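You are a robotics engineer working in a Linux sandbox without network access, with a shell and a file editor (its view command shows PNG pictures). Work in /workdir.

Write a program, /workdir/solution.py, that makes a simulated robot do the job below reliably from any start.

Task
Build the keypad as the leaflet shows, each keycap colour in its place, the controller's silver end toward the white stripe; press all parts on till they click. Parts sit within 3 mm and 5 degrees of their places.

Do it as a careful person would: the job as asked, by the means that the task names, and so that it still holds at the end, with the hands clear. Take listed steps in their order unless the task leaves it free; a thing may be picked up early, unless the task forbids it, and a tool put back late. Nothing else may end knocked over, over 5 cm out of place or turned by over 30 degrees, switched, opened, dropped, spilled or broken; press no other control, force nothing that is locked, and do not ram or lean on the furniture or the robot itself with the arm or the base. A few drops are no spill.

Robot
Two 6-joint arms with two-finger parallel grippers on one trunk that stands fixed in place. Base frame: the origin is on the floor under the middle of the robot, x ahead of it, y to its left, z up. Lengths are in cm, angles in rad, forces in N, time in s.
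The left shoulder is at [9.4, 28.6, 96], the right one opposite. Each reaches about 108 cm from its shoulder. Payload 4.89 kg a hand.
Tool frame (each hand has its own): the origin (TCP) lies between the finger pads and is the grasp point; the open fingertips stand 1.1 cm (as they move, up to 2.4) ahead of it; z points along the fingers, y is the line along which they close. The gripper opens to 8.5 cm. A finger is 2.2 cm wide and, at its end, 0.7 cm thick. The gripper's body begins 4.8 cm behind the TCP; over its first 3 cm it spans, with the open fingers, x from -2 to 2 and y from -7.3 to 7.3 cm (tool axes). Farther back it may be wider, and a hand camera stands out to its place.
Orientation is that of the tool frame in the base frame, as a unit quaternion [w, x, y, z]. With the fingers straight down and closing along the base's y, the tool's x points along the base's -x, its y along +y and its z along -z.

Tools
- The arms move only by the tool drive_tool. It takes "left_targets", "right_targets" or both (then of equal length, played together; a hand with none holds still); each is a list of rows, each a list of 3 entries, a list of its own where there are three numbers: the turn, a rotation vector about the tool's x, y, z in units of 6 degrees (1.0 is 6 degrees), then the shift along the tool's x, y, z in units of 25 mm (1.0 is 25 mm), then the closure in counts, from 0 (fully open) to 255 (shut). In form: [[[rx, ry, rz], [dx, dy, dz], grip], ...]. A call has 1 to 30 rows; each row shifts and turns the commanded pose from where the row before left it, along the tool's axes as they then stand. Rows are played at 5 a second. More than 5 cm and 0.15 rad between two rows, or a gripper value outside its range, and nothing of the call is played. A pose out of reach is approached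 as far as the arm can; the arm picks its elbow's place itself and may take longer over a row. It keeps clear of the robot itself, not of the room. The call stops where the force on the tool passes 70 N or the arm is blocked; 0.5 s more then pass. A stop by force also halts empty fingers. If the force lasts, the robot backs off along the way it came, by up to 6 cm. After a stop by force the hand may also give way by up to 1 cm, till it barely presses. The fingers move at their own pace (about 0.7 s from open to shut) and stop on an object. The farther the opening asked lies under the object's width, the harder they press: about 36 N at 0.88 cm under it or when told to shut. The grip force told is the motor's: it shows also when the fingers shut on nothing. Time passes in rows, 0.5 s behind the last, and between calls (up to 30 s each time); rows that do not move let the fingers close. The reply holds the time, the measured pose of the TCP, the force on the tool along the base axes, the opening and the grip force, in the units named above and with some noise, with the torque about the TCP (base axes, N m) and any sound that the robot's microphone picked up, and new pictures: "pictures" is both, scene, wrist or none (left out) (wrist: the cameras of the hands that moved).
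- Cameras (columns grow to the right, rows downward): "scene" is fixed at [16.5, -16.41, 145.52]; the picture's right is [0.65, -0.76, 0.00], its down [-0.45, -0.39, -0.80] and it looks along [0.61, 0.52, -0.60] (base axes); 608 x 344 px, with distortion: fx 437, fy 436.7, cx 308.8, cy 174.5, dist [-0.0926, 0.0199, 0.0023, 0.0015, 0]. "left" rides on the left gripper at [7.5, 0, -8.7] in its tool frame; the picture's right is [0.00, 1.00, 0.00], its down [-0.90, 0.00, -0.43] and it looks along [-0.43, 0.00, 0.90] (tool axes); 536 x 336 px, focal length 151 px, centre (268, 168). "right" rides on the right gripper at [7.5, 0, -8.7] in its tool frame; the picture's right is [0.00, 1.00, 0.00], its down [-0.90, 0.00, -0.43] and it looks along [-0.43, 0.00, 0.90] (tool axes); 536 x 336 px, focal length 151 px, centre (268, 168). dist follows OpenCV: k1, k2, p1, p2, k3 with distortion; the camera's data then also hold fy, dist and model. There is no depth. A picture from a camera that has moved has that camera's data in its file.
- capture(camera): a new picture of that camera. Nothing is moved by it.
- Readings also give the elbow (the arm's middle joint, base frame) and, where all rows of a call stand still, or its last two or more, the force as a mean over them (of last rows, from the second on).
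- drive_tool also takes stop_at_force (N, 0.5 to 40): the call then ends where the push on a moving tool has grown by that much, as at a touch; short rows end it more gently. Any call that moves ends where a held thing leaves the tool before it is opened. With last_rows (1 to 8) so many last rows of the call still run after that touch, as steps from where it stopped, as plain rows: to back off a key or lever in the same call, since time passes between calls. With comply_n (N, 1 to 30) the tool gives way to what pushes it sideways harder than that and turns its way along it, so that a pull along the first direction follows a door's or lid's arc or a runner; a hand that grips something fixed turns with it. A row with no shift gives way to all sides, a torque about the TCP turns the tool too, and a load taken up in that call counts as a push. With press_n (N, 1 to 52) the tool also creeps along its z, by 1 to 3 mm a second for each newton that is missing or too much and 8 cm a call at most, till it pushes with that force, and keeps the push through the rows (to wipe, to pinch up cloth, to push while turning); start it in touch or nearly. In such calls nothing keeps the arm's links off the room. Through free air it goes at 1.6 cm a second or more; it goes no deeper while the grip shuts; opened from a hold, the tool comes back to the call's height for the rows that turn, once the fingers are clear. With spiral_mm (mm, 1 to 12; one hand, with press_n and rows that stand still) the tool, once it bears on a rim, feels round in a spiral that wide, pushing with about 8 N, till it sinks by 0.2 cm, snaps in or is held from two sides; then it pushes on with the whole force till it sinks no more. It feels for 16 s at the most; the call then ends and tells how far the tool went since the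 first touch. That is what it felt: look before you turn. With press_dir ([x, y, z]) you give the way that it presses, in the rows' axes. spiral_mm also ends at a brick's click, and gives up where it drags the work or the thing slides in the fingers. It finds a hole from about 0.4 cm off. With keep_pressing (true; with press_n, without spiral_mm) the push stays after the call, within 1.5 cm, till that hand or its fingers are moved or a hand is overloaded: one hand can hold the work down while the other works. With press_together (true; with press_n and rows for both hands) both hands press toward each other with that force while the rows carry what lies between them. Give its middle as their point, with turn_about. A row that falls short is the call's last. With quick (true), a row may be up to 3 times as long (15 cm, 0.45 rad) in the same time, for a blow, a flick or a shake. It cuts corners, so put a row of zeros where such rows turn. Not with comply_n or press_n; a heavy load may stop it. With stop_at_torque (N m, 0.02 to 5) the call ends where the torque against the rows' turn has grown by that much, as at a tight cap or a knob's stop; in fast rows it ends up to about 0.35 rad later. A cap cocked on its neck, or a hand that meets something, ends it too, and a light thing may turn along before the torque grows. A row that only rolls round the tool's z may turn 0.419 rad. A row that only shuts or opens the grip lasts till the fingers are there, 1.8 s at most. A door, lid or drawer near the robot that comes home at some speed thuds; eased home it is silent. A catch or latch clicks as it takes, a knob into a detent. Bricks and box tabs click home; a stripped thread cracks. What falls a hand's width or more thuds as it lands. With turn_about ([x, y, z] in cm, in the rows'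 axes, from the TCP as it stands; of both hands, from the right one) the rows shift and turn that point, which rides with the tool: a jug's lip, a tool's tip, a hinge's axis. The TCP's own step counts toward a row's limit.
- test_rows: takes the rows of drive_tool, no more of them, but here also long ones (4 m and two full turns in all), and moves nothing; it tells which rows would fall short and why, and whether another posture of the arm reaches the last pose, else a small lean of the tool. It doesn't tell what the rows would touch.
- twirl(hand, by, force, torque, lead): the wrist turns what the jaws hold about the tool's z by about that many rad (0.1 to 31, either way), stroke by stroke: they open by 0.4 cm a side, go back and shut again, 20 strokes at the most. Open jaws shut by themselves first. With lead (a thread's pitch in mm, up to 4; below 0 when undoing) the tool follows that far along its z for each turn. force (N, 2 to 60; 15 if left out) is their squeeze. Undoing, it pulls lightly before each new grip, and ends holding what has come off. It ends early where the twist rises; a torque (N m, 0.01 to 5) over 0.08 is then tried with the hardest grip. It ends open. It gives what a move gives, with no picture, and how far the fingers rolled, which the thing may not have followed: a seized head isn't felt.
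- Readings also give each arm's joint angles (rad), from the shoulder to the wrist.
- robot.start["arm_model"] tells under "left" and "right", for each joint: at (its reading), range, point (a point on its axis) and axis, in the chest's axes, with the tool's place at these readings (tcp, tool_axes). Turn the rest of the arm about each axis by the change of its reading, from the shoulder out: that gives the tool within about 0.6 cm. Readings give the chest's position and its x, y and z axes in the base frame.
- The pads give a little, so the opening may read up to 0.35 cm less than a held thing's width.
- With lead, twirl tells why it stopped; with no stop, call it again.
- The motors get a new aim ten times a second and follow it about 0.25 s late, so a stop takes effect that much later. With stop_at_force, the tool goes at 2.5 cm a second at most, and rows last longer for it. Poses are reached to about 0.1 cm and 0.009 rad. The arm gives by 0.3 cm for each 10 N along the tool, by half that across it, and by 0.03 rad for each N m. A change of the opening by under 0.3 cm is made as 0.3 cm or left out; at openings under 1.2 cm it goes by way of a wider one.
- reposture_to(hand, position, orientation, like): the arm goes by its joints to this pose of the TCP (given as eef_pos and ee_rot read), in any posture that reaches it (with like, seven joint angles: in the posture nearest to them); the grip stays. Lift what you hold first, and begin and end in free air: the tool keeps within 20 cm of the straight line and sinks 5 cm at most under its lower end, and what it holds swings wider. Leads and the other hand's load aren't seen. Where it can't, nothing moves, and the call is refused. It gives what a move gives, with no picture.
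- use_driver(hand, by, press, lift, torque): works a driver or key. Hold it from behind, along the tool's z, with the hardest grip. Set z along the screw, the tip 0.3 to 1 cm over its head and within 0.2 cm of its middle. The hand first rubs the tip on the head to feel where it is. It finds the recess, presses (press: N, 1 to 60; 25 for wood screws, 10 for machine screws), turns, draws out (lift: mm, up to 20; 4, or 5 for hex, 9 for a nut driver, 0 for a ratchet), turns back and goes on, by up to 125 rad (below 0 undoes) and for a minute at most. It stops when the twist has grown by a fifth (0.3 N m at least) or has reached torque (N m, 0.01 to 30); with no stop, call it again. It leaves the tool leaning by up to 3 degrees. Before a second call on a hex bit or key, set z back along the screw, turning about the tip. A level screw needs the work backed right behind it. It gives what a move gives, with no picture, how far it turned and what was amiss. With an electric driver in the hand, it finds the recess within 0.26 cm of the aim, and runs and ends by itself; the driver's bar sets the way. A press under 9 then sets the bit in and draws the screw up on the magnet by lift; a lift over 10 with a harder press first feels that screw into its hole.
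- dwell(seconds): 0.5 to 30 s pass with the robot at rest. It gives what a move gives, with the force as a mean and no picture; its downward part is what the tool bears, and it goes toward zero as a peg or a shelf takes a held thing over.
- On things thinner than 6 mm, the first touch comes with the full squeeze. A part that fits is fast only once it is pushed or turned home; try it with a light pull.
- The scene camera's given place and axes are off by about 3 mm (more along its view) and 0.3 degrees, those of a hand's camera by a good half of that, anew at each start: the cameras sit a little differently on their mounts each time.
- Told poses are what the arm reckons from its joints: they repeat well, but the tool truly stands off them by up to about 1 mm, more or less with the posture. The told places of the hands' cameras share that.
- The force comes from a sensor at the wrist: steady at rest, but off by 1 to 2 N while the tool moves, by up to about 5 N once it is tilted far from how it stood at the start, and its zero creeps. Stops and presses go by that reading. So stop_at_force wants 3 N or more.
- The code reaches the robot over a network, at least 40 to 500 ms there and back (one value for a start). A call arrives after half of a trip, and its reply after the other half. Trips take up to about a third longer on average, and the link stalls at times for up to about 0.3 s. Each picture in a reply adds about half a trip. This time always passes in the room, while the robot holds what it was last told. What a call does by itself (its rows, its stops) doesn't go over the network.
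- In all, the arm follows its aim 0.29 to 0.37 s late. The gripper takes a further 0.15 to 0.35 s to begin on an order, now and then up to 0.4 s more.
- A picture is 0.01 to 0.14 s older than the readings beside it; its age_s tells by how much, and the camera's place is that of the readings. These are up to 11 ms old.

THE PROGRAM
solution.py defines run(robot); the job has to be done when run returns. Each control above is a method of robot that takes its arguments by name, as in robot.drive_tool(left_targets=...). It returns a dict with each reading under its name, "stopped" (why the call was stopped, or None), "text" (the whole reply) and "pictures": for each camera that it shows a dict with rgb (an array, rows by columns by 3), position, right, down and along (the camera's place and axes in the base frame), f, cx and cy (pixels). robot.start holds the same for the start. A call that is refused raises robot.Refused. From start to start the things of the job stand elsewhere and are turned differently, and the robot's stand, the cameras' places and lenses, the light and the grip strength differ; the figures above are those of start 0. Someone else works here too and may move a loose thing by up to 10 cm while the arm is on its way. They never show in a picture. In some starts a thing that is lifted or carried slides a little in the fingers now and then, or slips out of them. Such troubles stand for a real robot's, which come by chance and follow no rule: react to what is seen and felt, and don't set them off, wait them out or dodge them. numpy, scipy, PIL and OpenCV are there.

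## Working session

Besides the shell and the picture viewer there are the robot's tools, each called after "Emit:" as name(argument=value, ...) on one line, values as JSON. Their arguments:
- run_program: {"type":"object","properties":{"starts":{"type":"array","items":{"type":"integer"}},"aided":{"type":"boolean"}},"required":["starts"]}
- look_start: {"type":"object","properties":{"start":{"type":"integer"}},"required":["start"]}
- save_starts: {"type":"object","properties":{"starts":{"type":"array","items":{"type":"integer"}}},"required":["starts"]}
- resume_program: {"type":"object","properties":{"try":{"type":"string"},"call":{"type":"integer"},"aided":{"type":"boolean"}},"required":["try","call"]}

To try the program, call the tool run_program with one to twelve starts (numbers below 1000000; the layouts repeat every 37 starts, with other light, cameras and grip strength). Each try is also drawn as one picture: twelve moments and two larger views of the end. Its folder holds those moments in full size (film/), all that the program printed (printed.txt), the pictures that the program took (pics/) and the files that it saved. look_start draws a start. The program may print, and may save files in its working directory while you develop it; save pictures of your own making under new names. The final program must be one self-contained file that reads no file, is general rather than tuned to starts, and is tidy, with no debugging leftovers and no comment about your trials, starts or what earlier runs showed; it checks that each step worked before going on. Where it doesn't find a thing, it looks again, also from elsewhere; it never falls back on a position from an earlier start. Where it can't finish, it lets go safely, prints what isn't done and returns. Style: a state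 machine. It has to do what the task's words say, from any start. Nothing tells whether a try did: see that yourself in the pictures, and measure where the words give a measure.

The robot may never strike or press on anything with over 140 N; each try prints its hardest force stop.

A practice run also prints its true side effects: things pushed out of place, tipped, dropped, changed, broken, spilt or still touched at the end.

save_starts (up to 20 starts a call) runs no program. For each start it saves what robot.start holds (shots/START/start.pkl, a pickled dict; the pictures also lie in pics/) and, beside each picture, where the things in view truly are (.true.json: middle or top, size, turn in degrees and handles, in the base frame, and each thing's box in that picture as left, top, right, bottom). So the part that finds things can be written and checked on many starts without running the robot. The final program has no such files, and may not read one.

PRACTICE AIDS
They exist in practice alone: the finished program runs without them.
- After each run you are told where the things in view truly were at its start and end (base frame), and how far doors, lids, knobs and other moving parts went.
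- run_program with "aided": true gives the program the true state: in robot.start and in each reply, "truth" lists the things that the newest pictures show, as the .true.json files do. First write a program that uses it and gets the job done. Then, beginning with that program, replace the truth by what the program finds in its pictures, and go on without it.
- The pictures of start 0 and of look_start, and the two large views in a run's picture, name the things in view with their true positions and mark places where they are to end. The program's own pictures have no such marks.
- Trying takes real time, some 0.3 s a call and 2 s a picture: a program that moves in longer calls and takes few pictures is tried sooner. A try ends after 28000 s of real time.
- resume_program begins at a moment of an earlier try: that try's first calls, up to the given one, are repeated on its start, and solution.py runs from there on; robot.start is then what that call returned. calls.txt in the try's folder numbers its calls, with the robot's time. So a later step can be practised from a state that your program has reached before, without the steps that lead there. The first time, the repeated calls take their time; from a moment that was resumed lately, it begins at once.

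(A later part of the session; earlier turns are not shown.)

```bash
cd /workdir && cat src/a_head.py src/b_kit.py src/c_view.py src/d_case.py
```

```text
"""Builds the eight-key pad with the left arm, guided by the left hand's camera.

Lengths are in cm and angles in rad. A part's own frame has its origin under
the middle of the upright part; the case's x runs away from the white stripe.
"""
from collections import Counter
from dataclasses import dataclass, field
from enum import Enum, auto
from functools import cached_property

import cv2
import numpy as np
from scipy.optimize import least_squares
from scipy.spatial.transform import Rotation

X, Y, Z = np.eye(3)
QUARTER = np.pi / 2


# ------------------------------------------------------------------ geometry

def turn(vector):
    return Rotation.from_rotvec(vector).as_matrix()


def wrap(angle, period=2 * np.pi):
    return (angle + period / 2) % period - period / 2


def heading(vector):
    return float(np.arctan2(vector[1], vector[0]))


def angle_between(a, b):
    return float(np.arccos(np.clip(a @ b, -1, 1)))


@dataclass(frozen=True)
class Pose:
    p: np.ndarray
    R: np.ndarray = field(default_factory=lambda: np.eye(3))

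    def __matmul__(self, other):
        return Pose(self.p + self.R @ other.p, self.R @ other.R)

    def __call__(self, points):
        return np.asarray(points, float) @ self.R.T + self.p

    def inverse(self):
        return Pose(-self.R.T @ self.p, self.R.T)

    def shifted(self, by):
        return Pose(self.p + by, self.R)

    @property
    def yaw(self):
        return heading(self.R[:, 0])


def flat_pose(x, y, z, yaw=0.0):
    return Pose(np.array([x, y, z], float), turn(yaw * Z))


def hand_axes(yaw, lean=0.0):
    """Fingers down. At yaw 0 the camera is on the robot's side; a lean over 0 lifts it."""
    return turn(yaw * Z) @ np.diag([-1.0, 1.0, -1.0]) @ turn(lean * Y)


def hand_yaw(R):
    return wrap(heading(R[:, 1]) - QUARTER)


def hand_lean(R):
    return float(np.arctan2(R[2, 0], -R[2, 2]))


def box_corners(xs, ys, zs):
    return np.array([(x, y, z) for x in xs for y in ys for z in zs], float)


# -------------------------------------------------------------------- the kit

# Colours as they look in a picture that is balanced so that lit wood is WOOD.
WOOD = np.array([145.0, 110.0, 76.0])
PAINT = {
    "red": (186, 55, 50), "orange": (226, 120, 37), "yellow": (224, 190, 43), "green": (55, 143, 67),
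    "white": (214, 204, 188), "pink": (234, 135, 166), "purple": (103, 55, 149), "blue": (54, 93, 182),
    "cream": (201, 186, 159), "stem": (100, 52, 33), "black": (30, 30, 31), "brass": (185, 125, 60),
    "board": (42, 72, 155), "silver": (190, 186, 180), "case": (78, 81, 84), "teal": (64, 126, 124),
}


@dataclass(frozen=True)
class Solid:
    """A convex piece of a part: an outline at its foot joined to one at its top."""
    foot: np.ndarray
    top: np.ndarray
    colour: np.ndarray
    gloss: float = 0.0               # how much of the wood's colour its upright faces take on

    @cached_property
    def corners(self):
        return np.vstack([self.foot, self.top])

    @cached_property
    def faces(self):
        """Corner indices of the sides and of the two ends, anticlockwise from outside."""
        n = len(self.top)
        ring = np.arange(n)
        return np.c_[ring, (ring + 1) % n, n + (ring + 1) % n, n + ring], np.array([n + ring, ring[::-1]])


def block(z0, z1, half0, half1, paint, x=0.0, y=0.0, shade=1.0):
    signs = np.array([(1, 1), (-1, 1), (-1, -1), (1, -1)])
    foot, top = (np.c_[signs * half + (x, y), np.full(4, z)] for half, z in ((half0, z0), (half1, z1)))
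    return Solid(foot, top, shade * np.array(PAINT[paint]))


def drum(z0, z1, radius0, radius1, paint, shade=1.0):
    angles = np.arange(10) * np.pi / 5
    foot, top = (np.c_[r * np.cos(angles), r * np.sin(angles), np.full(10, z)] for r, z in ((radius0, z0), (radius1, z1)))
    return Solid(foot, top, shade * np.array(PAINT[paint]), gloss=1.0)


@dataclass(frozen=True, eq=False)
class Kind:
    name: str
    paints: tuple                    # the ones that catch the eye
    solids: tuple                    # from its foot up
    period: float                    # the smallest turn about its z after which it looks the same
    tilts: tuple                     # degrees by which it can lie tilted, beside upright
    grip_height: float               # of the fingertips over its foot
    seat: float                      # height of its foot over the case's, once it is home
    lead: float                      # how far over its seat it can first touch
    hand_yaw: float = 0.0            # how it is held, so that the fingers miss its neighbours on the case

    @cached_property
    def corners(self):
        return np.vstack([solid.corners for solid in self.solids])

    @cached_property
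    def size(self):
        return np.ptp(self.corners, axis=0)

    @cached_property
    def middle(self):
        return self.size[2] / 2 * Z

    @cached_property
    def radius(self):
        return float(np.linalg.norm(self.corners - self.middle, axis=1).max())

    @cached_property
    def rests(self):
        """The ways it can lie on something flat, upright first."""
        axes = (X, Y) if self.period > QUARTER else (X,)
        return [np.eye(3)] + [turn(np.radians(tilt) * axis) for axis in axes for tilt in self.tilts
                              if axis is X or tilt < 180]

    @cached_property
    def mounting_hand(self):
        """The tool's pose in the part's frame when it is pressed on."""
        return Pose((self.grip_height + TIP) * Z, hand_axes(self.hand_yaw))

    @cached_property
    def likenesses(self):
        """The turns about its z that leave it the same."""
        return [Pose(np.zeros(3), turn(angle * Z)) for angle in np.arange(0, 6.28, self.period or np.pi / 12)]

    def resting(self, x, y, floor, R):
        """Its pose when it lies on the floor with its middle over x, y."""
        return Pose(np.array([x, y, floor - (self.corners @ R[2]).min()]) - R @ self.middle * (1, 1, 0), R)


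SWITCH = Kind("switch", ("cream", "stem"), (
    block(0.0, 0.3, 0.19, 0.19, "black"),
    block(0.3, 0.8, 0.6, 0.69, "black"),
    block(0.8, 0.9, 0.78, 0.78, "cream"),
    block(0.9, 1.42, 0.75, 0.66, "cream"),
    block(1.42, 1.8, 0.31, 0.22, "stem"),
), QUARTER, (35, 72, 102, 140, 180), grip_height=0.99, seat=1.2, lead=0.8)
CAPS = {colour: Kind(f"{colour} keycap", (colour,), (
    block(-0.01, 0.0, 0.4, 0.4, colour, shade=0.4),
    block(0.0, 1.2, 0.89, 0.82, colour),
), QUARTER, (93, 180), grip_height=0.3, seat=2.68, lead=0.4)
    for colour in ("red", "orange", "yellow", "green", "white", "pink", "purple", "blue")}
CONTROLLER = Kind("controller", ("board", "silver"), (
    block(0.0, 0.62, (1.5, 0.12), (1.5, 0.12), "black", y=0.76),
    block(0.0, 0.62, (1.5, 0.12), (1.5, 0.12), "black", y=-0.76),
    block(0.62, 0.78, (1.69, 0.93), (1.69, 0.93), "board"),
    block(0.78, 0.88, 0.33, 0.33, "black", x=0.5),
    block(0.78, 1.2, (0.6, 0.65), (0.6, 0.65), "silver", x=-1.02),
), 4 * QUARTER, (90, -90, 180), grip_height=0.4, seat=2.25, lead=0.5)
SCREEN = Kind("screen", ("white",), (
    block(-0.01, 0.0, (2.2, 1.3), (2.2, 1.3), "white", shade=0.5),
    block(0.0, 1.9, (2.39, 1.49), (2.39, 1.49), "white"),
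    block(1.9, 1.91, (1.87, 0.97), (1.87, 0.97), "black"),
), 2 * QUARTER, (90, 180), grip_height=0.7, seat=2.0, lead=1.5, hand_yaw=QUARTER)
KNOB = Kind("knob", ("brass",), (
    drum(-0.01, 0.0, 0.4, 0.4, "brass", shade=0.3),
    drum(0.0, 1.7, 1.06, 1.03, "brass"),
), 0.0, (90, 180), grip_height=0.4, seat=2.25, lead=1.2)
KINDS = (SWITCH, *CAPS.values(), CONTROLLER, SCREEN, KNOB)

CASE_HALF = np.array([6.8, 5.4])
CASE_TOP = 2.0
HOLE_HALF = 0.7
HOLES = [(x, y) for y in (3.8, -3.8) for x in (-3.3, -1.1, 1.1, 3.3)]
SHAFTS = [(-5.0, 0.0), (5.0, 0.0)]
STRIPE_X, STRIPE_HALF = -6.32, (0.2, 3.45)


@dataclass(frozen=True)
class Place:
    kind: Kind
    x: float
    y: float

    @property
    def pose(self):
        return flat_pose(self.x, self.y, self.kind.seat)

    def __str__(self):
        return f"{self.kind.name} at ({self.x:+.1f}, {self.y:+.1f})"


# The leaflet's steps, in its order.
LEAFLET = (
    *(Place(SWITCH, x, y) for x, y in HOLES),
    *(Place(cap, x, y) for cap, (x, y) in zip(CAPS.values(), HOLES)),
    Place(CONTROLLER, 0.0, 0.0),
    Place(SCREEN, 0.0, 0.0),
    *(Place(KNOB, x, y) for x, y in SHAFTS),
)

BENCH = ((52, 112), (-6, 96))        # x and y ranges that are searched


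# ------------------------------------------------------------------- pictures

CAMERA_MOUNT = Pose(np.array([7.5, 0.0, -8.7]), turn(-0.445 * Y) @ turn(QUARTER * Z))
TIP = 2.42


def chroma(rgb):
    logs = np.log(np.maximum(rgb, 0) + 6.0)
    return logs[..., ::2] - logs[..., 1:2]


class View:
    """A white-balanced picture from the hand's camera and the place it was taken from."""

    def __init__(self, picture, opening, mount_error):
        rgb = picture["rgb"].astype(np.float32)
        sharp = rgb @ np.float32((0.299, 0.587, 0.114))
        rgb += (cv2.GaussianBlur(sharp, (0, 0), 1.0) - sharp)[..., None]        # as soft as the camera's colours are
        woody = (np.linalg.norm(chroma(rgb) - chroma(WOOD), axis=2) < 0.25) & (rgb[..., 0] > 45)
        gain = np.ones(3, np.float32)
        if woody.sum() > 2000:
            wood = rgb[woody]
            gain = (WOOD / np.median(wood / wood[:, 1:2], axis=0) / np.median(wood[:, 1])).astype(np.float32)
        self.rgb, self.brightness = rgb * gain, sharp * gain[1]
        self.f = picture["f"]
        self.centre = np.array([picture["cx"], picture["cy"]]) - 0.5
        axes = np.array([picture["right"], picture["down"], picture["along"]]).T
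        self.told = Pose(np.array(picture["position"], float), Rotation.from_matrix(axes).as_matrix())
        self.tool = self.told @ CAMERA_MOUNT.inverse()
        self.opening = opening
        self.correct(mount_error)

    def correct(self, mount_error):
        self.camera = self.told @ Pose(mount_error[:3], turn(mount_error[3:]))

    def project(self, points):
        local = (points - self.camera.p) @ self.camera.R
        return self.centre + self.f * local[..., :2] / np.maximum(local[..., 2:], 0.5)

    def on_plane(self, pixels, z):
        flat = (np.asarray(pixels, float) - self.centre) / self.f
        rays = np.concatenate([flat, np.ones_like(flat[..., :1])], axis=-1) @ self.camera.R.T
        return self.camera.p + rays * (z - self.camera.p[2]) / np.minimum(rays[..., 2:], -0.05)

    def sample(self, image, points):
        """The image's values at a two-dimensional array of places; 0 outside of it."""
        pixels = self.project(points).astype(np.float32)
        return cv2.remap(image, pixels[..., 0], pixels[..., 1], cv2.INTER_LINEAR)

    def covered_by(self, bodies, margin=0):
        """Mask of the pixels that these convex bodies, each given by its corners, cover."""
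        mask = np.zeros(self.rgb.shape[:2], np.uint8)
        for corners in bodies:
            hull = cv2.convexHull(np.clip(self.project(corners), -2000, 2000).astype(np.float32))
            cv2.fillConvexPoly(mask, np.round(hull * 16).astype(np.int32), 1, shift=4)
        if margin:
            mask = cv2.dilate(mask, cv2.getStructuringElement(cv2.MORPH_ELLIPSE, (2 * margin + 1,) * 2))
        return mask > 0

    @cached_property
    def own_hand(self):
        gap = self.opening / 2
        bodies = [box_corners((-2.2, 2.6), (-4.0, 4.0), (-7.5, -4.7))]
        for side in (-1, 1):
            pad = box_corners((-1.12, 1.12), (side * (gap - 0.03), side * (gap + 0.75)), (-1.5, TIP))
            back = box_corners((-0.8, 0.8), (side * gap, side * (gap + 1.5)), (-1.5, 0.6))
            link = box_corners((-1.3, 1.3), (side * (gap + 0.5), side * (gap + 2.9)), (-2.6, -1.7))
            root = box_corners((-1.6, 1.6), (side * 1.2, side * (5.6 + 0.3 * gap)), (-7.0, -5.4))
            inner = box_corners((-1.9, 1.9), (side * (gap - 0.05), side * (gap + 1.2)), (-2.8, -1.4))
            bodies += [pad, back, np.vstack([link, root]), np.vstack([inner, root])]
        return self.covered_by([self.tool(body) for body in bodies], margin=1)

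    @cached_property
    def chroma(self):
        return chroma(self.rgb)

    def coloured_like(self, colour, margin):
        return np.linalg.norm(self.chroma - chroma(np.float32(colour)), axis=2) < margin

    @cached_property
    def wood(self):
        return self.coloured_like(WOOD, 0.14)

    @cached_property
    def case_grey(self):
        return self.coloured_like(PAINT["case"], 0.13) & (self.rgb[..., 1] > 45) & (self.rgb[..., 1] < 150)

    @cached_property
    def black(self):
        return self.coloured_like(PAINT["black"], 0.4) & (self.rgb[..., 1] < 58)

    @cached_property
    def light(self):
        """How bright the wood nearby is, as a share of its usual brightness."""
        wood = (self.wood & ~self.own_hand).astype(np.float32)
        lit, weight = (cv2.GaussianBlur(image, (0, 0), 6) + 0.01 for image in (wood * self.rgb[..., 1] / WOOD[1], wood))
        return (lit / weight).astype(np.float32)

    @cached_property
    def greyness(self):
        """Nought on wood, whether it is lit or in shade."""
        return self.rgb[..., 2] - self.rgb[..., 0] * np.float32(WOOD[2] / WOOD[0])


# ----------------------------------------------------------- finding the case

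CASE_AGREEMENT = 0.65


def rectangle_edges(centre, half, inset, length=1.1):
    """Short pieces of a rectangle's sides, each as (middle, outward normal, half its length)."""
    pieces = []
    for axis, normal in ((0, X), (0, -X), (1, Y), (1, -Y)):
        reach = half[1 - axis] - inset
        count = int(round(2 * reach / length))
        for i in range(count):
            along = (i + 0.5) / count * 2 * reach - reach
            pieces.append((centre + normal * half[axis] + np.cross(Z, normal) * along, normal, reach / count))
    return pieces


def case_edges(view, case, hidden, reach):
    """Finds the case's edges within reach (px) of where its pose puts them.

    Gives for each piece of edge that was seen its middle in the case's frame, its
    pixel and its normal in the picture, and the number of pieces that were looked for.
    """
    outline = rectangle_edges(CASE_TOP * Z, CASE_HALF, 0.7)
    holes = [piece for x, y in HOLES for piece in rectangle_edges(np.array([x, y, CASE_TOP]), (HOLE_HALF,) * 2, 0.25)]
    stripe = rectangle_edges(np.array([STRIPE_X, 0, CASE_TOP]), STRIPE_HALF, 0.3)
    steps = np.arange(-reach - 1.5, reach + 1.6, 0.5)
    found, looked_for = [], 0
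    for pieces, image, sign in ((outline, view.greyness, -1), (holes, view.brightness, 1), (stripe, view.brightness, -1)):
        middle, normal, half = (np.array(column) for column in zip(*pieces))
        spread = np.cross(Z, normal)[:, None] * (half[:, None] * np.linspace(-0.8, 0.8, 5))[..., None]
        line = view.project(case(middle[:, None] + spread))
        across = (line[:, -1] - line[:, 0]) @ [[0, -1], [1, 0]]
        across /= np.linalg.norm(across, axis=1, keepdims=True) + 1e-9
        outward = view.project(case(middle + 0.1 * normal)) - line[:, 2]
        across *= np.sign((across * outward).sum(axis=1))[:, None]
        grid = (line[:, :, None] + across[:, None, None] * steps[:, None]).astype(np.float32)
        columns, rows = grid[..., 0].reshape(len(pieces), -1), grid[..., 1].reshape(len(pieces), -1)
        clear = cv2.remap((~hidden).astype(np.uint8), columns, rows, cv2.INTER_NEAREST).reshape(grid.shape[:3])
        profile = cv2.remap(image, columns, rows, cv2.INTER_CUBIC).reshape(grid.shape[:3]).mean(axis=1)
        slope = sign * (profile[:, 4:] + profile[:, 3:-1] - profile[:, 1:-3] - profile[:, :-4]) / 2
        for i in np.flatnonzero(clear[:, :, np.abs(steps) <= 2].all(axis=(1, 2))):
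            looked_for += 1
            k = int(np.argmax(slope[i]))
            if 0 < k < slope.shape[1] - 1 and slope[i, k] > 3.5:
                before, peak, after = slope[i, k - 1:k + 2]
                offset = steps[k + 2] + 0.25 * (before - after) / (before - 2 * peak + after - 1e-9)
                found.append(np.r_[middle[i], line[i, 2] + across[i] * offset, across[i]])
    return np.reshape(found, (-1, 7)), looked_for


def edge_misfit(view, case, edges):
    return ((view.project(case(edges[:, :3])) - edges[:, 3:5]) * edges[:, 5:]).sum(axis=1)


def refine_case(view, case, hidden, reaches=(5, 3, 2), free_height=False):
    """Fits the case's pose to its edges. Gives the pose and the share of edges that agree."""
    share, z = 0.0, case.p[2]

    def pose(values):
        return flat_pose(values[0], values[1], values[3] if free_height else z, values[2])

    for reach in reaches:
        edges, looked_for = case_edges(view, case, hidden, reach)
        if len(edges) < 10:
            return case, 0.0
        fit = least_squares(lambda values: edge_misfit(view, pose(values), edges),
                            [*case.p[:2], case.yaw, case.p[2]][:4 if free_height else 3],
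                            loss="cauchy", f_scale=0.15 * reach, max_nfev=30)
        case = pose(fit.x)
        normals = edges[np.abs(fit.fun) < 0.8, 5:]
        held_both_ways = np.linalg.eigvalsh(normals.T @ normals)[0] > 2.5
        share = len(normals) / max(looked_for, 20) if held_both_ways else 0.0
    return case, share


def stripe_contrast(view, case, hidden):
    """How much brighter the stripe's place is than the top beside it; None if it is hidden."""
    ys = np.linspace(-3.0, 3.0, 13)
    places = case([[(x, y, CASE_TOP) for y in ys] for x in (STRIPE_X, STRIPE_X + 0.65)])
    clear = view.sample((~hidden).astype(np.float32), places).min(axis=0) > 0.9
    stripe, beside = view.sample(view.brightness, places)
    return float(np.median((stripe / (beside + 1))[clear])) if clear.sum() >= 4 else None


def search_case(view, bench_z, hides, free_height=False):
    """Looks for the case anywhere in the view; None if it isn't there.

    hides(pose) gives the pixels in which a case with that pose would be hidden.
    """
    scale, size = 3.0, 59
    xs, ys = (np.arange(low, high, 1 / scale) for low, high in BENCH)
    grid = np.stack([*np.meshgrid(xs, ys), np.full((len(ys), len(xs)), bench_z + CASE_TOP)], axis=-1)
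    top_view = view.sample((view.case_grey.astype(np.float32) - view.wood) * ~view.own_hand, grid)
    local = np.stack([*np.meshgrid(*[(np.arange(size) - size // 2) / scale] * 2), np.zeros((size, size))], axis=-1)
    yaws, scores = np.arange(0, np.pi, np.pi / 30), []
    for yaw in yaws:
        beyond = (np.abs(local @ turn(yaw * Z))[..., :2] - CASE_HALF).max(axis=2)
        pattern = np.select([beyond < -1.2, beyond < 0, beyond < 1.2], [0.4, 1.0, -1.0]).astype(np.float32)
        scores.append(cv2.filter2D(top_view, -1, pattern, borderType=cv2.BORDER_CONSTANT))
    scores = np.array(scores)
    for _ in range(5):
        k, row, column = np.unravel_index(np.argmax(scores), scores.shape)
        scores[np.abs(wrap(yaws - yaws[k], np.pi)) < 0.15, max(row - 5, 0):row + 6, max(column - 5, 0):column + 6] = -np.inf
        for yaw in (yaws[k], yaws[k] + np.pi):
            guess = flat_pose(xs[column], ys[row], bench_z, yaw)
            case, share = refine_case(view, guess, hides(guess), (5, 3, 2, 2), free_height)
            if share > CASE_AGREEMENT and (stripe_contrast(view, case, hides(case)) or 0) > 1.25:
                return case
    return None


def calibrate(views, case):
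    """Fits the camera's mounting error and the case's pose to views of the case from several sides.

    Gives the error, the pose, and the share of edges that agree in the worst view.
    """
    error, z, spread = np.zeros(6), case.p[2], np.repeat([0.25, 0.005], 3)
    for reach in (7, 4, 2, 2):
        for view in views:
            view.correct(error)
        seen = [case_edges(view, case, view.own_hand, reach) for view in views]

        def misfits(values):
            for view in views:
                view.correct(values[:6])
            pose = flat_pose(values[6], values[7], z, values[8])
            return [edge_misfit(view, pose, edges) for view, (edges, _) in zip(views, seen)]

        fit = least_squares(lambda v: np.concatenate(misfits(v) + [0.3 * v[:6] / spread]),
                            np.r_[error, case.p[:2], case.yaw], loss="soft_l1", f_scale=0.15 * reach, x_scale="jac")
        error, case = fit.x[:6], flat_pose(fit.x[6], fit.x[7], z, fit.x[8])
    shares = [(np.abs(misfit) < 0.8).sum() / max(count, 20) for misfit, (_, count) in zip(misfits(fit.x), seen)]
    return error, case, min(shares)


@dataclass
class Keypad:
    """The case and what has been mounted on it."""
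    pose: Pose
    mounted: list = field(default_factory=list)

    def hides(self, view, pose=None, extra=()):
        """The pixels taken by the hand, the mounted parts and these further bodies."""
        bodies = [((pose or self.pose) @ place.pose)(place.kind.corners) for place in self.mounted]
        return view.own_hand | view.covered_by([*bodies, *extra], margin=2)

    def markings(self, view):
        """The pixels taken by the case's own light or coloured features, and by its outline."""
        (x, y), top = CASE_HALF, (CASE_TOP,)
        shapes = [box_corners((STRIPE_X - 0.2, STRIPE_X + 0.2), (-3.5, 3.5), top)]
        for side in (-1, 1):
            shapes += [box_corners((side * x,), (-y, y), top), box_corners((-x, x), (side * y,), top),
                       box_corners((side * 4.6, side * 5.4), (-0.4, 0.4), (CASE_TOP, 3.4)),
                       *(box_corners((side * (x - 0.9), side * x), (end * (y - 0.9), end * y), top) for end in (-1, 1))]
        return view.covered_by([self.pose(shape) for shape in shapes], margin=1)

    def holds(self, point, margin=0.0):
        return bool((np.abs(self.pose.inverse()(point))[:2] < CASE_HALF + margin).all())

    def follow(self, view, extra=()):
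        """Brings the pose up to date from this view. Says whether the case was seen."""
        pose, share = refine_case(view, self.pose, self.hides(view, extra=extra))
        if share < CASE_AGREEMENT:
            pose = search_case(view, self.pose.p[2], lambda guess: self.hides(view, guess, extra))
        if pose is not None:
            self.pose = pose
        return pose is not None
```

```bash
cd /workdir && cat src/e_parts.py src/e_spots.py src/f_arm.py
```

```text
# ---------------------------------------------------------- finding the parts

BLUR = 1.35
COLOUR_NOISE = 5.0
LEAST_SHARE = 0.45


def coverage(polygons, pixels):
    """How much of each pixel each polygon covers. The polygons are convex, with an even number of corners."""
    edges = np.roll(polygons, -1, axis=1) - polygons
    inward = edges[..., ::-1] * np.float32((1, -1)) / (BLUR * np.linalg.norm(edges, axis=2, keepdims=True) + 1e-9)
    inside = np.tanh(inward @ pixels - (inward * polygons).sum(axis=2, keepdims=True))
    half = polygons.shape[1] // 2
    return np.maximum(inside[:, :half] + inside[:, half:], 0).prod(axis=1) / 2 ** half


def softened(misfit):
    """Shrinks large colour misfits, so that what the model doesn't hold has little say."""
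    size = (misfit ** 2).sum(axis=1, keepdims=True) / 16 + 1e-9
    return misfit * np.sqrt(np.log1p(size) / size)


class Patch:
    """The pixels round a spot, as their departure from the ground there. Shade on the ground counts little."""

    def __init__(self, view, spot, radius, hidden=None):
        self.view = view
        centre = view.project(spot)
        reach = np.linalg.norm(view.project(spot + radius * np.eye(3)) - centre, axis=1).max() + 3
        hidden = view.own_hand if hidden is None else hidden
        low = np.maximum(centre - reach, 0).astype(int)
        rows, columns = np.nonzero(~hidden[low[1]:max(int(centre[1] + reach) + 1, 0), low[0]:max(int(centre[0] + reach) + 1, 0)])
        pixels = np.c_[columns, rows] + low
        distance = np.linalg.norm(pixels - centre, axis=1)
        pixels, distance = pixels[distance < reach], distance[distance < reach]
        self.share_seen = len(pixels) / (np.pi * reach ** 2)
        if self.share_seen < 0.3:
            return
        rgb = view.rgb[pixels[:, 1], pixels[:, 0]]
        rim = rgb[distance > reach - 3]
        ground = rim[np.argsort(np.abs(rim - np.median(rim, axis=0)).sum(axis=1))[:len(rim) // 2 + 1]].mean(axis=0)
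        along = np.outer(ground, ground) / (ground @ ground + 1e-9)
        self.weights = (np.eye(3) - along) / COLOUR_NOISE + along / (COLOUR_NOISE + 0.15 * np.linalg.norm(ground))
        self.on_wood = bool(np.linalg.norm(chroma(ground) - chroma(WOOD)) < 0.14)
        self.pixels = pixels.T.astype(np.float32)
        self.ground = ground @ self.weights
        self.seen = (rgb - ground) @ self.weights
        self.light = float(view.light[pixels[:, 1], pixels[:, 0]].mean())
        self.unexplained = float((softened(self.seen) ** 2).sum())

    def draw(self, kind, pose):
        """Each visible face's share of each pixel, and the colour it should have."""
        eye = pose.inverse()(self.view.camera.p)
        free = np.ones(self.pixels.shape[1], np.float32)
        shares, colours = [], []
        for solid in (kind.solids[::-1] if eye[2] > kind.middle[2] else kind.solids):
            corners = pose(solid.corners)
            outline = self.view.project(corners).astype(np.float32)
            covered = 0.0
            for faces in solid.faces:
                normals = np.cross(corners[faces[:, 1]] - corners[faces[:, 0]], corners[faces[:, 2]] - corners[faces[:, 1]])
                normals /= np.linalg.norm(normals, axis=1, keepdims=True)
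                visible = ((self.view.camera.p - corners[faces[:, 0]]) * normals).sum(axis=1) > 0
                share = coverage(outline[faces[visible]], self.pixels)
                covered = covered + share.sum(axis=0)
                shares.append(share * free)
                steep = 1 - normals[visible, 2:]
                colours.append(self.light * solid.colour * (1 - 0.3 * steep) * (WOOD / WOOD[1]) ** (solid.gloss * steep))
            free = free * np.maximum(1 - covered, 0)
        return np.vstack(shares), np.vstack(colours)

    def misfit(self, kind, pose):
        """What is left of the patch after taking away the part, with each face as bright as fits best."""
        shares, colours = self.draw(kind, pose)
        colours = colours @ self.weights
        left = self.seen + np.outer(shares.sum(axis=0), self.ground) - shares.T @ colours
        stiffness = np.diag(8 + 4 * shares.sum(axis=1))
        change = np.linalg.solve(shares @ shares.T * (colours @ colours.T) + stiffness, (shares @ left * colours).sum(axis=1))
        return softened(left - shares.T @ (np.clip(change, -0.55, 0.6)[:, None] * colours)).ravel()


@dataclass
class Sighting:
    kind: Kind
    pose: Pose
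    cost: float = np.inf
    share: float = 0.0               # how much of what was seen there it explains
    on_wood: bool = True

    @property
    def middle(self):
        return self.pose(self.kind.middle)

    @property
    def corners(self):
        return self.pose(self.kind.corners)

    @property
    def floor(self):
        return self.corners[:, 2].min()

    @property
    def tilt(self):
        return angle_between(self.pose.R[:, 2], Z)


def fit_part(patches, kind, pose, rounds, free_height=False):
    """Slides and turns the part till it explains the patches best."""
    def moved(pose, step):
        middle, spin = pose(kind.middle), turn(step[2] / kind.radius * Z)
        return Pose(middle + spin @ (pose.p - middle) + (step[0], step[1], step[3] if free_height else 0), spin @ pose.R)

    def misfit(pose):
        return np.concatenate([patch.misfit(kind, pose) for patch in patches])

    left = misfit(pose)
    for _ in range(rounds):
        slopes = np.array([misfit(moved(pose, nudge)) - left for nudge in 0.02 * np.eye(4 if free_height else 3)]) / 0.02
        stiffness = slopes @ slopes.T
        step = -np.linalg.solve(stiffness + (0.01 * stiffness[0, 0] + 1) * np.eye(len(slopes)), slopes @ left)
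        tries = [moved(pose, step * min(stretch, 0.5 / (np.abs(step).max() + 1e-9))) for stretch in (1, 2.5)]
        lefts = [misfit(tried) for tried in tries]
        best = int(np.argmin([each @ each for each in lefts]))
        if lefts[best] @ lefts[best] >= left @ left:
            break
        pose, left = tries[best], lefts[best]
        if np.abs(step).max() < 0.004:
            break
    cost = float(left @ left)
    return Sighting(kind, pose, cost, 1 - cost / sum(patch.unexplained for patch in patches), patches[0].on_wood)


def guesses(kind, spot, floor, rests):
    """Poses to start a fit from: each of these ways to lie, turned in steps."""
    for rest in rests:
        period = kind.period if abs(rest[2, 2]) > 0.99 else 4 * QUARTER
        for yaw in np.arange(0, max(period, 0.1), np.pi / 5):
            yield Sighting(kind, kind.resting(spot[0], spot[1], floor, turn(yaw * Z) @ rest))


def best_fit(patches, fits, free_height):
    for keep, rounds, used in ((None, 1, patches[:1]), (8, 2, patches), (3, 8, patches)):
        fits = sorted((fit_part(used, fit.kind, fit.pose, rounds, free_height and len(used) > 1) for fit in fits[:keep]),
                      key=lambda fit: fit.cost)
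    return fits[0]


def identify(patches, spot, floor, kinds, enough=1.0, free_height=False):
    """The kind of part, and its pose, that explain the patches best.

    An upright part that explains more than the share `enough` ends the search.
    """
    upright = best_fit(patches, [fit for kind in kinds for fit in guesses(kind, spot, floor, kind.rests[:1])], free_height)
    if upright.share > enough:
        return upright
    lying = best_fit(patches, [fit for kind in kinds for fit in guesses(kind, spot, floor, kind.rests[1:])], free_height)
    return lying if 1.15 * lying.cost < upright.cost else upright


def hull_of(mask):
    hull = np.zeros(mask.shape, np.uint8)
    if mask.any():
        cv2.fillConvexPoly(hull, cv2.convexHull(cv2.findNonZero(mask.astype(np.uint8))), 1)
    return hull > 0


class TopView:
    """A view laid flat on a level plane, as far as it isn't seen too slantwise."""
    SCALE = 6

    def __init__(self, view, z):
        self.view = view
        reach = 1.45 * (view.camera.p[2] - z)
        xs, ys = (np.arange(middle - reach, middle + reach, 1 / self.SCALE) for middle in view.camera.p[:2])
        self.grid = np.stack([*np.meshgrid(xs, ys), np.full((len(ys), len(xs)), z)], axis=-1)
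        self.seen = self.of(~view.own_hand) & (np.linalg.norm(self.grid[..., :2] - view.camera.p[:2], axis=2) < reach)

    def of(self, mask):
        return self.view.sample(mask.astype(np.float32), self.grid) > 0.5

    def shaped(self, mask, *steps):
        """Applies morphological steps, each given as the operation and its disc's width."""
        mask = mask.astype(np.uint8)
        for operation, width in steps:
            size = 2 * int(width * self.SCALE / 2) + 1
            mask = cv2.morphologyEx(mask, operation, cv2.getStructuringElement(cv2.MORPH_ELLIPSE, (size, size)))
        return mask > 0

    def blobs(self, mask, least_area):
        count, labels, stats, _ = cv2.connectedComponentsWithStats(mask.astype(np.uint8))
        return [labels == i for i in range(1, count) if stats[i, cv2.CC_STAT_AREA] > least_area * self.SCALE ** 2]

    def bench(self):
        wood = self.shaped(self.of(self.view.wood), (cv2.MORPH_OPEN, 1.0))
        return self.shaped(hull_of(wood), (cv2.MORPH_DILATE, 3.0))

    def printed_sheets(self):
        view, sheets = self.view, np.zeros(self.seen.shape, bool)
        pale = self.of(view.coloured_like(PAINT["white"], 0.12) & (view.rgb[..., 1] > 95) & ~view.own_hand)
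        for blob in self.blobs(self.shaped(pale, (cv2.MORPH_OPEN, 0.5)), 45):
            sheets |= hull_of(blob)
        return self.shaped(sheets, (cv2.MORPH_DILATE, 1.0))

    def small_things(self, known):
        """Masks of what could be loose parts; known holds the view's pixels that are accounted for."""
        view = self.view
        card = self.shaped(self.of(view.coloured_like(PAINT["teal"], 0.2)), (cv2.MORPH_OPEN, 0.7), (cv2.MORPH_DILATE, 0.8))
        mask = self.of(~(view.wood | view.black | view.case_grey) & (view.rgb.max(axis=2) > 70))
        for island in self.blobs(self.shaped(~self.of(view.wood), (cv2.MORPH_OPEN, 0.4)), 0.6):
            if island.sum() < 45 * self.SCALE ** 2:
                mask |= island
        mask &= self.seen & self.bench() & ~(card | self.printed_sheets() | self.of(known))
        rim = self.shaped(~self.seen, (cv2.MORPH_DILATE, 0.4))
        return [blob for blob in self.blobs(self.shaped(mask, (cv2.MORPH_CLOSE, 0.4), (cv2.MORPH_OPEN, 0.6)), 0.6)
                if not (blob & rim).any()]


def likely_kinds(colours, radius):
    """The kinds that a blob with these pixels and this radius could be."""
    def distance(paint):
        return np.quantile(np.linalg.norm(chroma(colours) - chroma(np.array(PAINT[paint])), axis=1), 0.15)

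    distances = {kind: min(map(distance, kind.paints)) for kind in KINDS if kind.radius < 2 * radius + 0.2}
    return [kind for kind, each in distances.items() if each < max(min(distances.values()) + 0.2, 0.4)]


def find_parts(view, keypad, near=None, enough=0.65):
    """The loose parts that the view shows, or only those near a place."""
    bench_z = keypad.pose.p[2]
    top, hidden = TopView(view, bench_z + 0.8), keypad.hides(view)
    colours = view.sample(view.rgb, top.grid)
    found = []
    for blob in top.small_things(hidden | keypad.markings(view)):
        middle = top.grid[blob].mean(axis=0)
        radius, pixel = np.linalg.norm(top.grid[blob] - middle, axis=1).max(), view.project(middle)
        floor = bench_z + (CASE_TOP if keypad.holds(view.on_plane(pixel, bench_z + CASE_TOP + 0.8)) else 0.0)
        spot, kinds = view.on_plane(pixel, floor + 0.8), likely_kinds(colours[blob], radius)
        if kinds and radius < 5 and (near is None or np.linalg.norm((spot - near)[:2]) < 2.5):
            patch = Patch(view, spot, max(radius, 1.4), hidden)
            if patch.share_seen > 0.3:
                found.append(identify([patch], spot, floor, kinds, enough))
    return [part for part in found if part.share > LEAST_SHARE]


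def study(views, part, keypad):
    """Works out from two views how a part lies, and how high, if it isn't on the bare bench."""
    first, second = views
    ray = part.middle - first.camera.p
    others = [other for other in find_parts(second, keypad, near=part.middle) if other.kind is part.kind]
    if not others:
        return part
    other_ray = min(others, key=lambda other: np.linalg.norm(other.middle - part.middle)).middle - second.camera.p
    along = np.linalg.lstsq(np.c_[ray, -other_ray], second.camera.p - first.camera.p, rcond=None)[0]
    spot = part.middle if part.on_wood else first.camera.p + along[0] * ray
    patches = [Patch(view, spot, part.kind.radius + 0.2, keypad.hides(view)) for view in views]
    if min(patch.share_seen for patch in patches) <= 0.3:
        return part
    return identify(patches, spot, part.floor + spot[2] - part.middle[2], [part.kind], free_height=not part.on_wood)


# -------------------------------------------------------------------- the arm

ROW_TURN, ROW_SHIFT = np.radians(6), 2.5
SHOULDER = np.array([6.0, 42.0, 96.0])


def counts(opening):
    return int(np.clip(round((8.52 - opening) / 0.0333), 0, 255))


def reachable(tool):
    """Whether the left arm is long enough for this pose, and its wrist turns that far."""
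    wrist = tool.p - 24.2 * tool.R[:, 2] - SHOULDER
    distance, bearing = np.hypot(*wrist[:2]), heading(wrist)
    offset = np.arcsin(13.4 / distance)
    lean = np.arctan2(tool.R[:, 2] @ turn((bearing + offset) * Z)[:, 0], -tool.R[2, 2])
    length = np.hypot(distance * np.cos(offset) - 10 * np.cos(lean), wrist[2] - 10 * np.sin(lean))
    yaw = hand_yaw(tool.R)
    return length < 80.7 and max(abs(yaw), abs(yaw - bearing - offset)) < np.radians(150)


class Arm:
    """Moves one hand through poses given in the base frame."""

    def __init__(self, robot, side):
        self.robot, self.side = robot, side
        self.reading = robot.start
        self.aim = self.pose
        self.grip = counts(self.opening)
        self.clicked = False

    @property
    def pose(self):
        w, *xyz = self.reading[f"{self.side}_ee_rot"]
        return Pose(np.array(self.reading[f"{self.side}_eef_pos"], float), Rotation.from_quat([*xyz, w]).as_matrix())

    @property
    def opening(self):
        return self.reading[f"{self.side}_width"]

    def rows_to(self, start, end, step):
        spin = Rotation.from_matrix(start.R.T @ end.R).as_rotvec()
        count = int(np.ceil(max(np.linalg.norm(end.p - start.p) / step, np.linalg.norm(spin) / 0.14, 1)))
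        return [[(spin / count / ROW_TURN).tolist(),
                 ((end.p - start.p) @ start.R @ turn(spin * i / count) / count / ROW_SHIFT).tolist(), self.grip]
                for i in range(count)]

    def rest(self, count):
        return [[[0, 0, 0], [0, 0, 0], self.grip]] * count

    def play(self, rows, **options):
        for i in range(0, len(rows), 30):
            self.reading = self.robot.drive_tool(**{f"{self.side}_targets": rows[i:i + 30]}, **options)
            self.clicked |= "snap" in str(self.reading.get("heard"))
            if self.reading["stopped"]:
                break
        return self.reading["stopped"]

    def move(self, *poses, step=4.0, **options):
        """Goes through the poses on straight lines. Gives why it stopped short, if it did."""
        rows = [row for a, b in zip((self.aim, *poses), poses) for row in self.rows_to(a, b, step) + self.rest(1)]
        stopped = self.play(rows, **options)
        goal, now = poses[-1], self.pose
        lag = Rotation.from_matrix(goal.R.T @ now.R).as_rotvec()
        share = 1.0 if stopped or np.linalg.norm(now.p - goal.p) > 0.4 else 0.3
        self.aim = Pose(goal.p + share * (now.p - goal.p), goal.R @ turn(share * lag))
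        return stopped

    def feel(self, goal, step=0.5):
        """Goes toward the goal till the hand touches something. Gives how far it stayed short."""
        stopped = self.move(goal, step=step, stop_at_force=4)
        return float(np.linalg.norm(self.pose.p - goal.p)) if stopped else 0.0

    def rise(self, by):
        return self.move(self.aim.shifted(by * Z), step=3.0)

    def set_opening(self, opening):
        self.grip = counts(opening)
        self.play(self.rest(1))

    def press(self, force, rows, **options):
        self.play(self.rest(rows), press_n=force, **options)
        self.aim = self.pose
```

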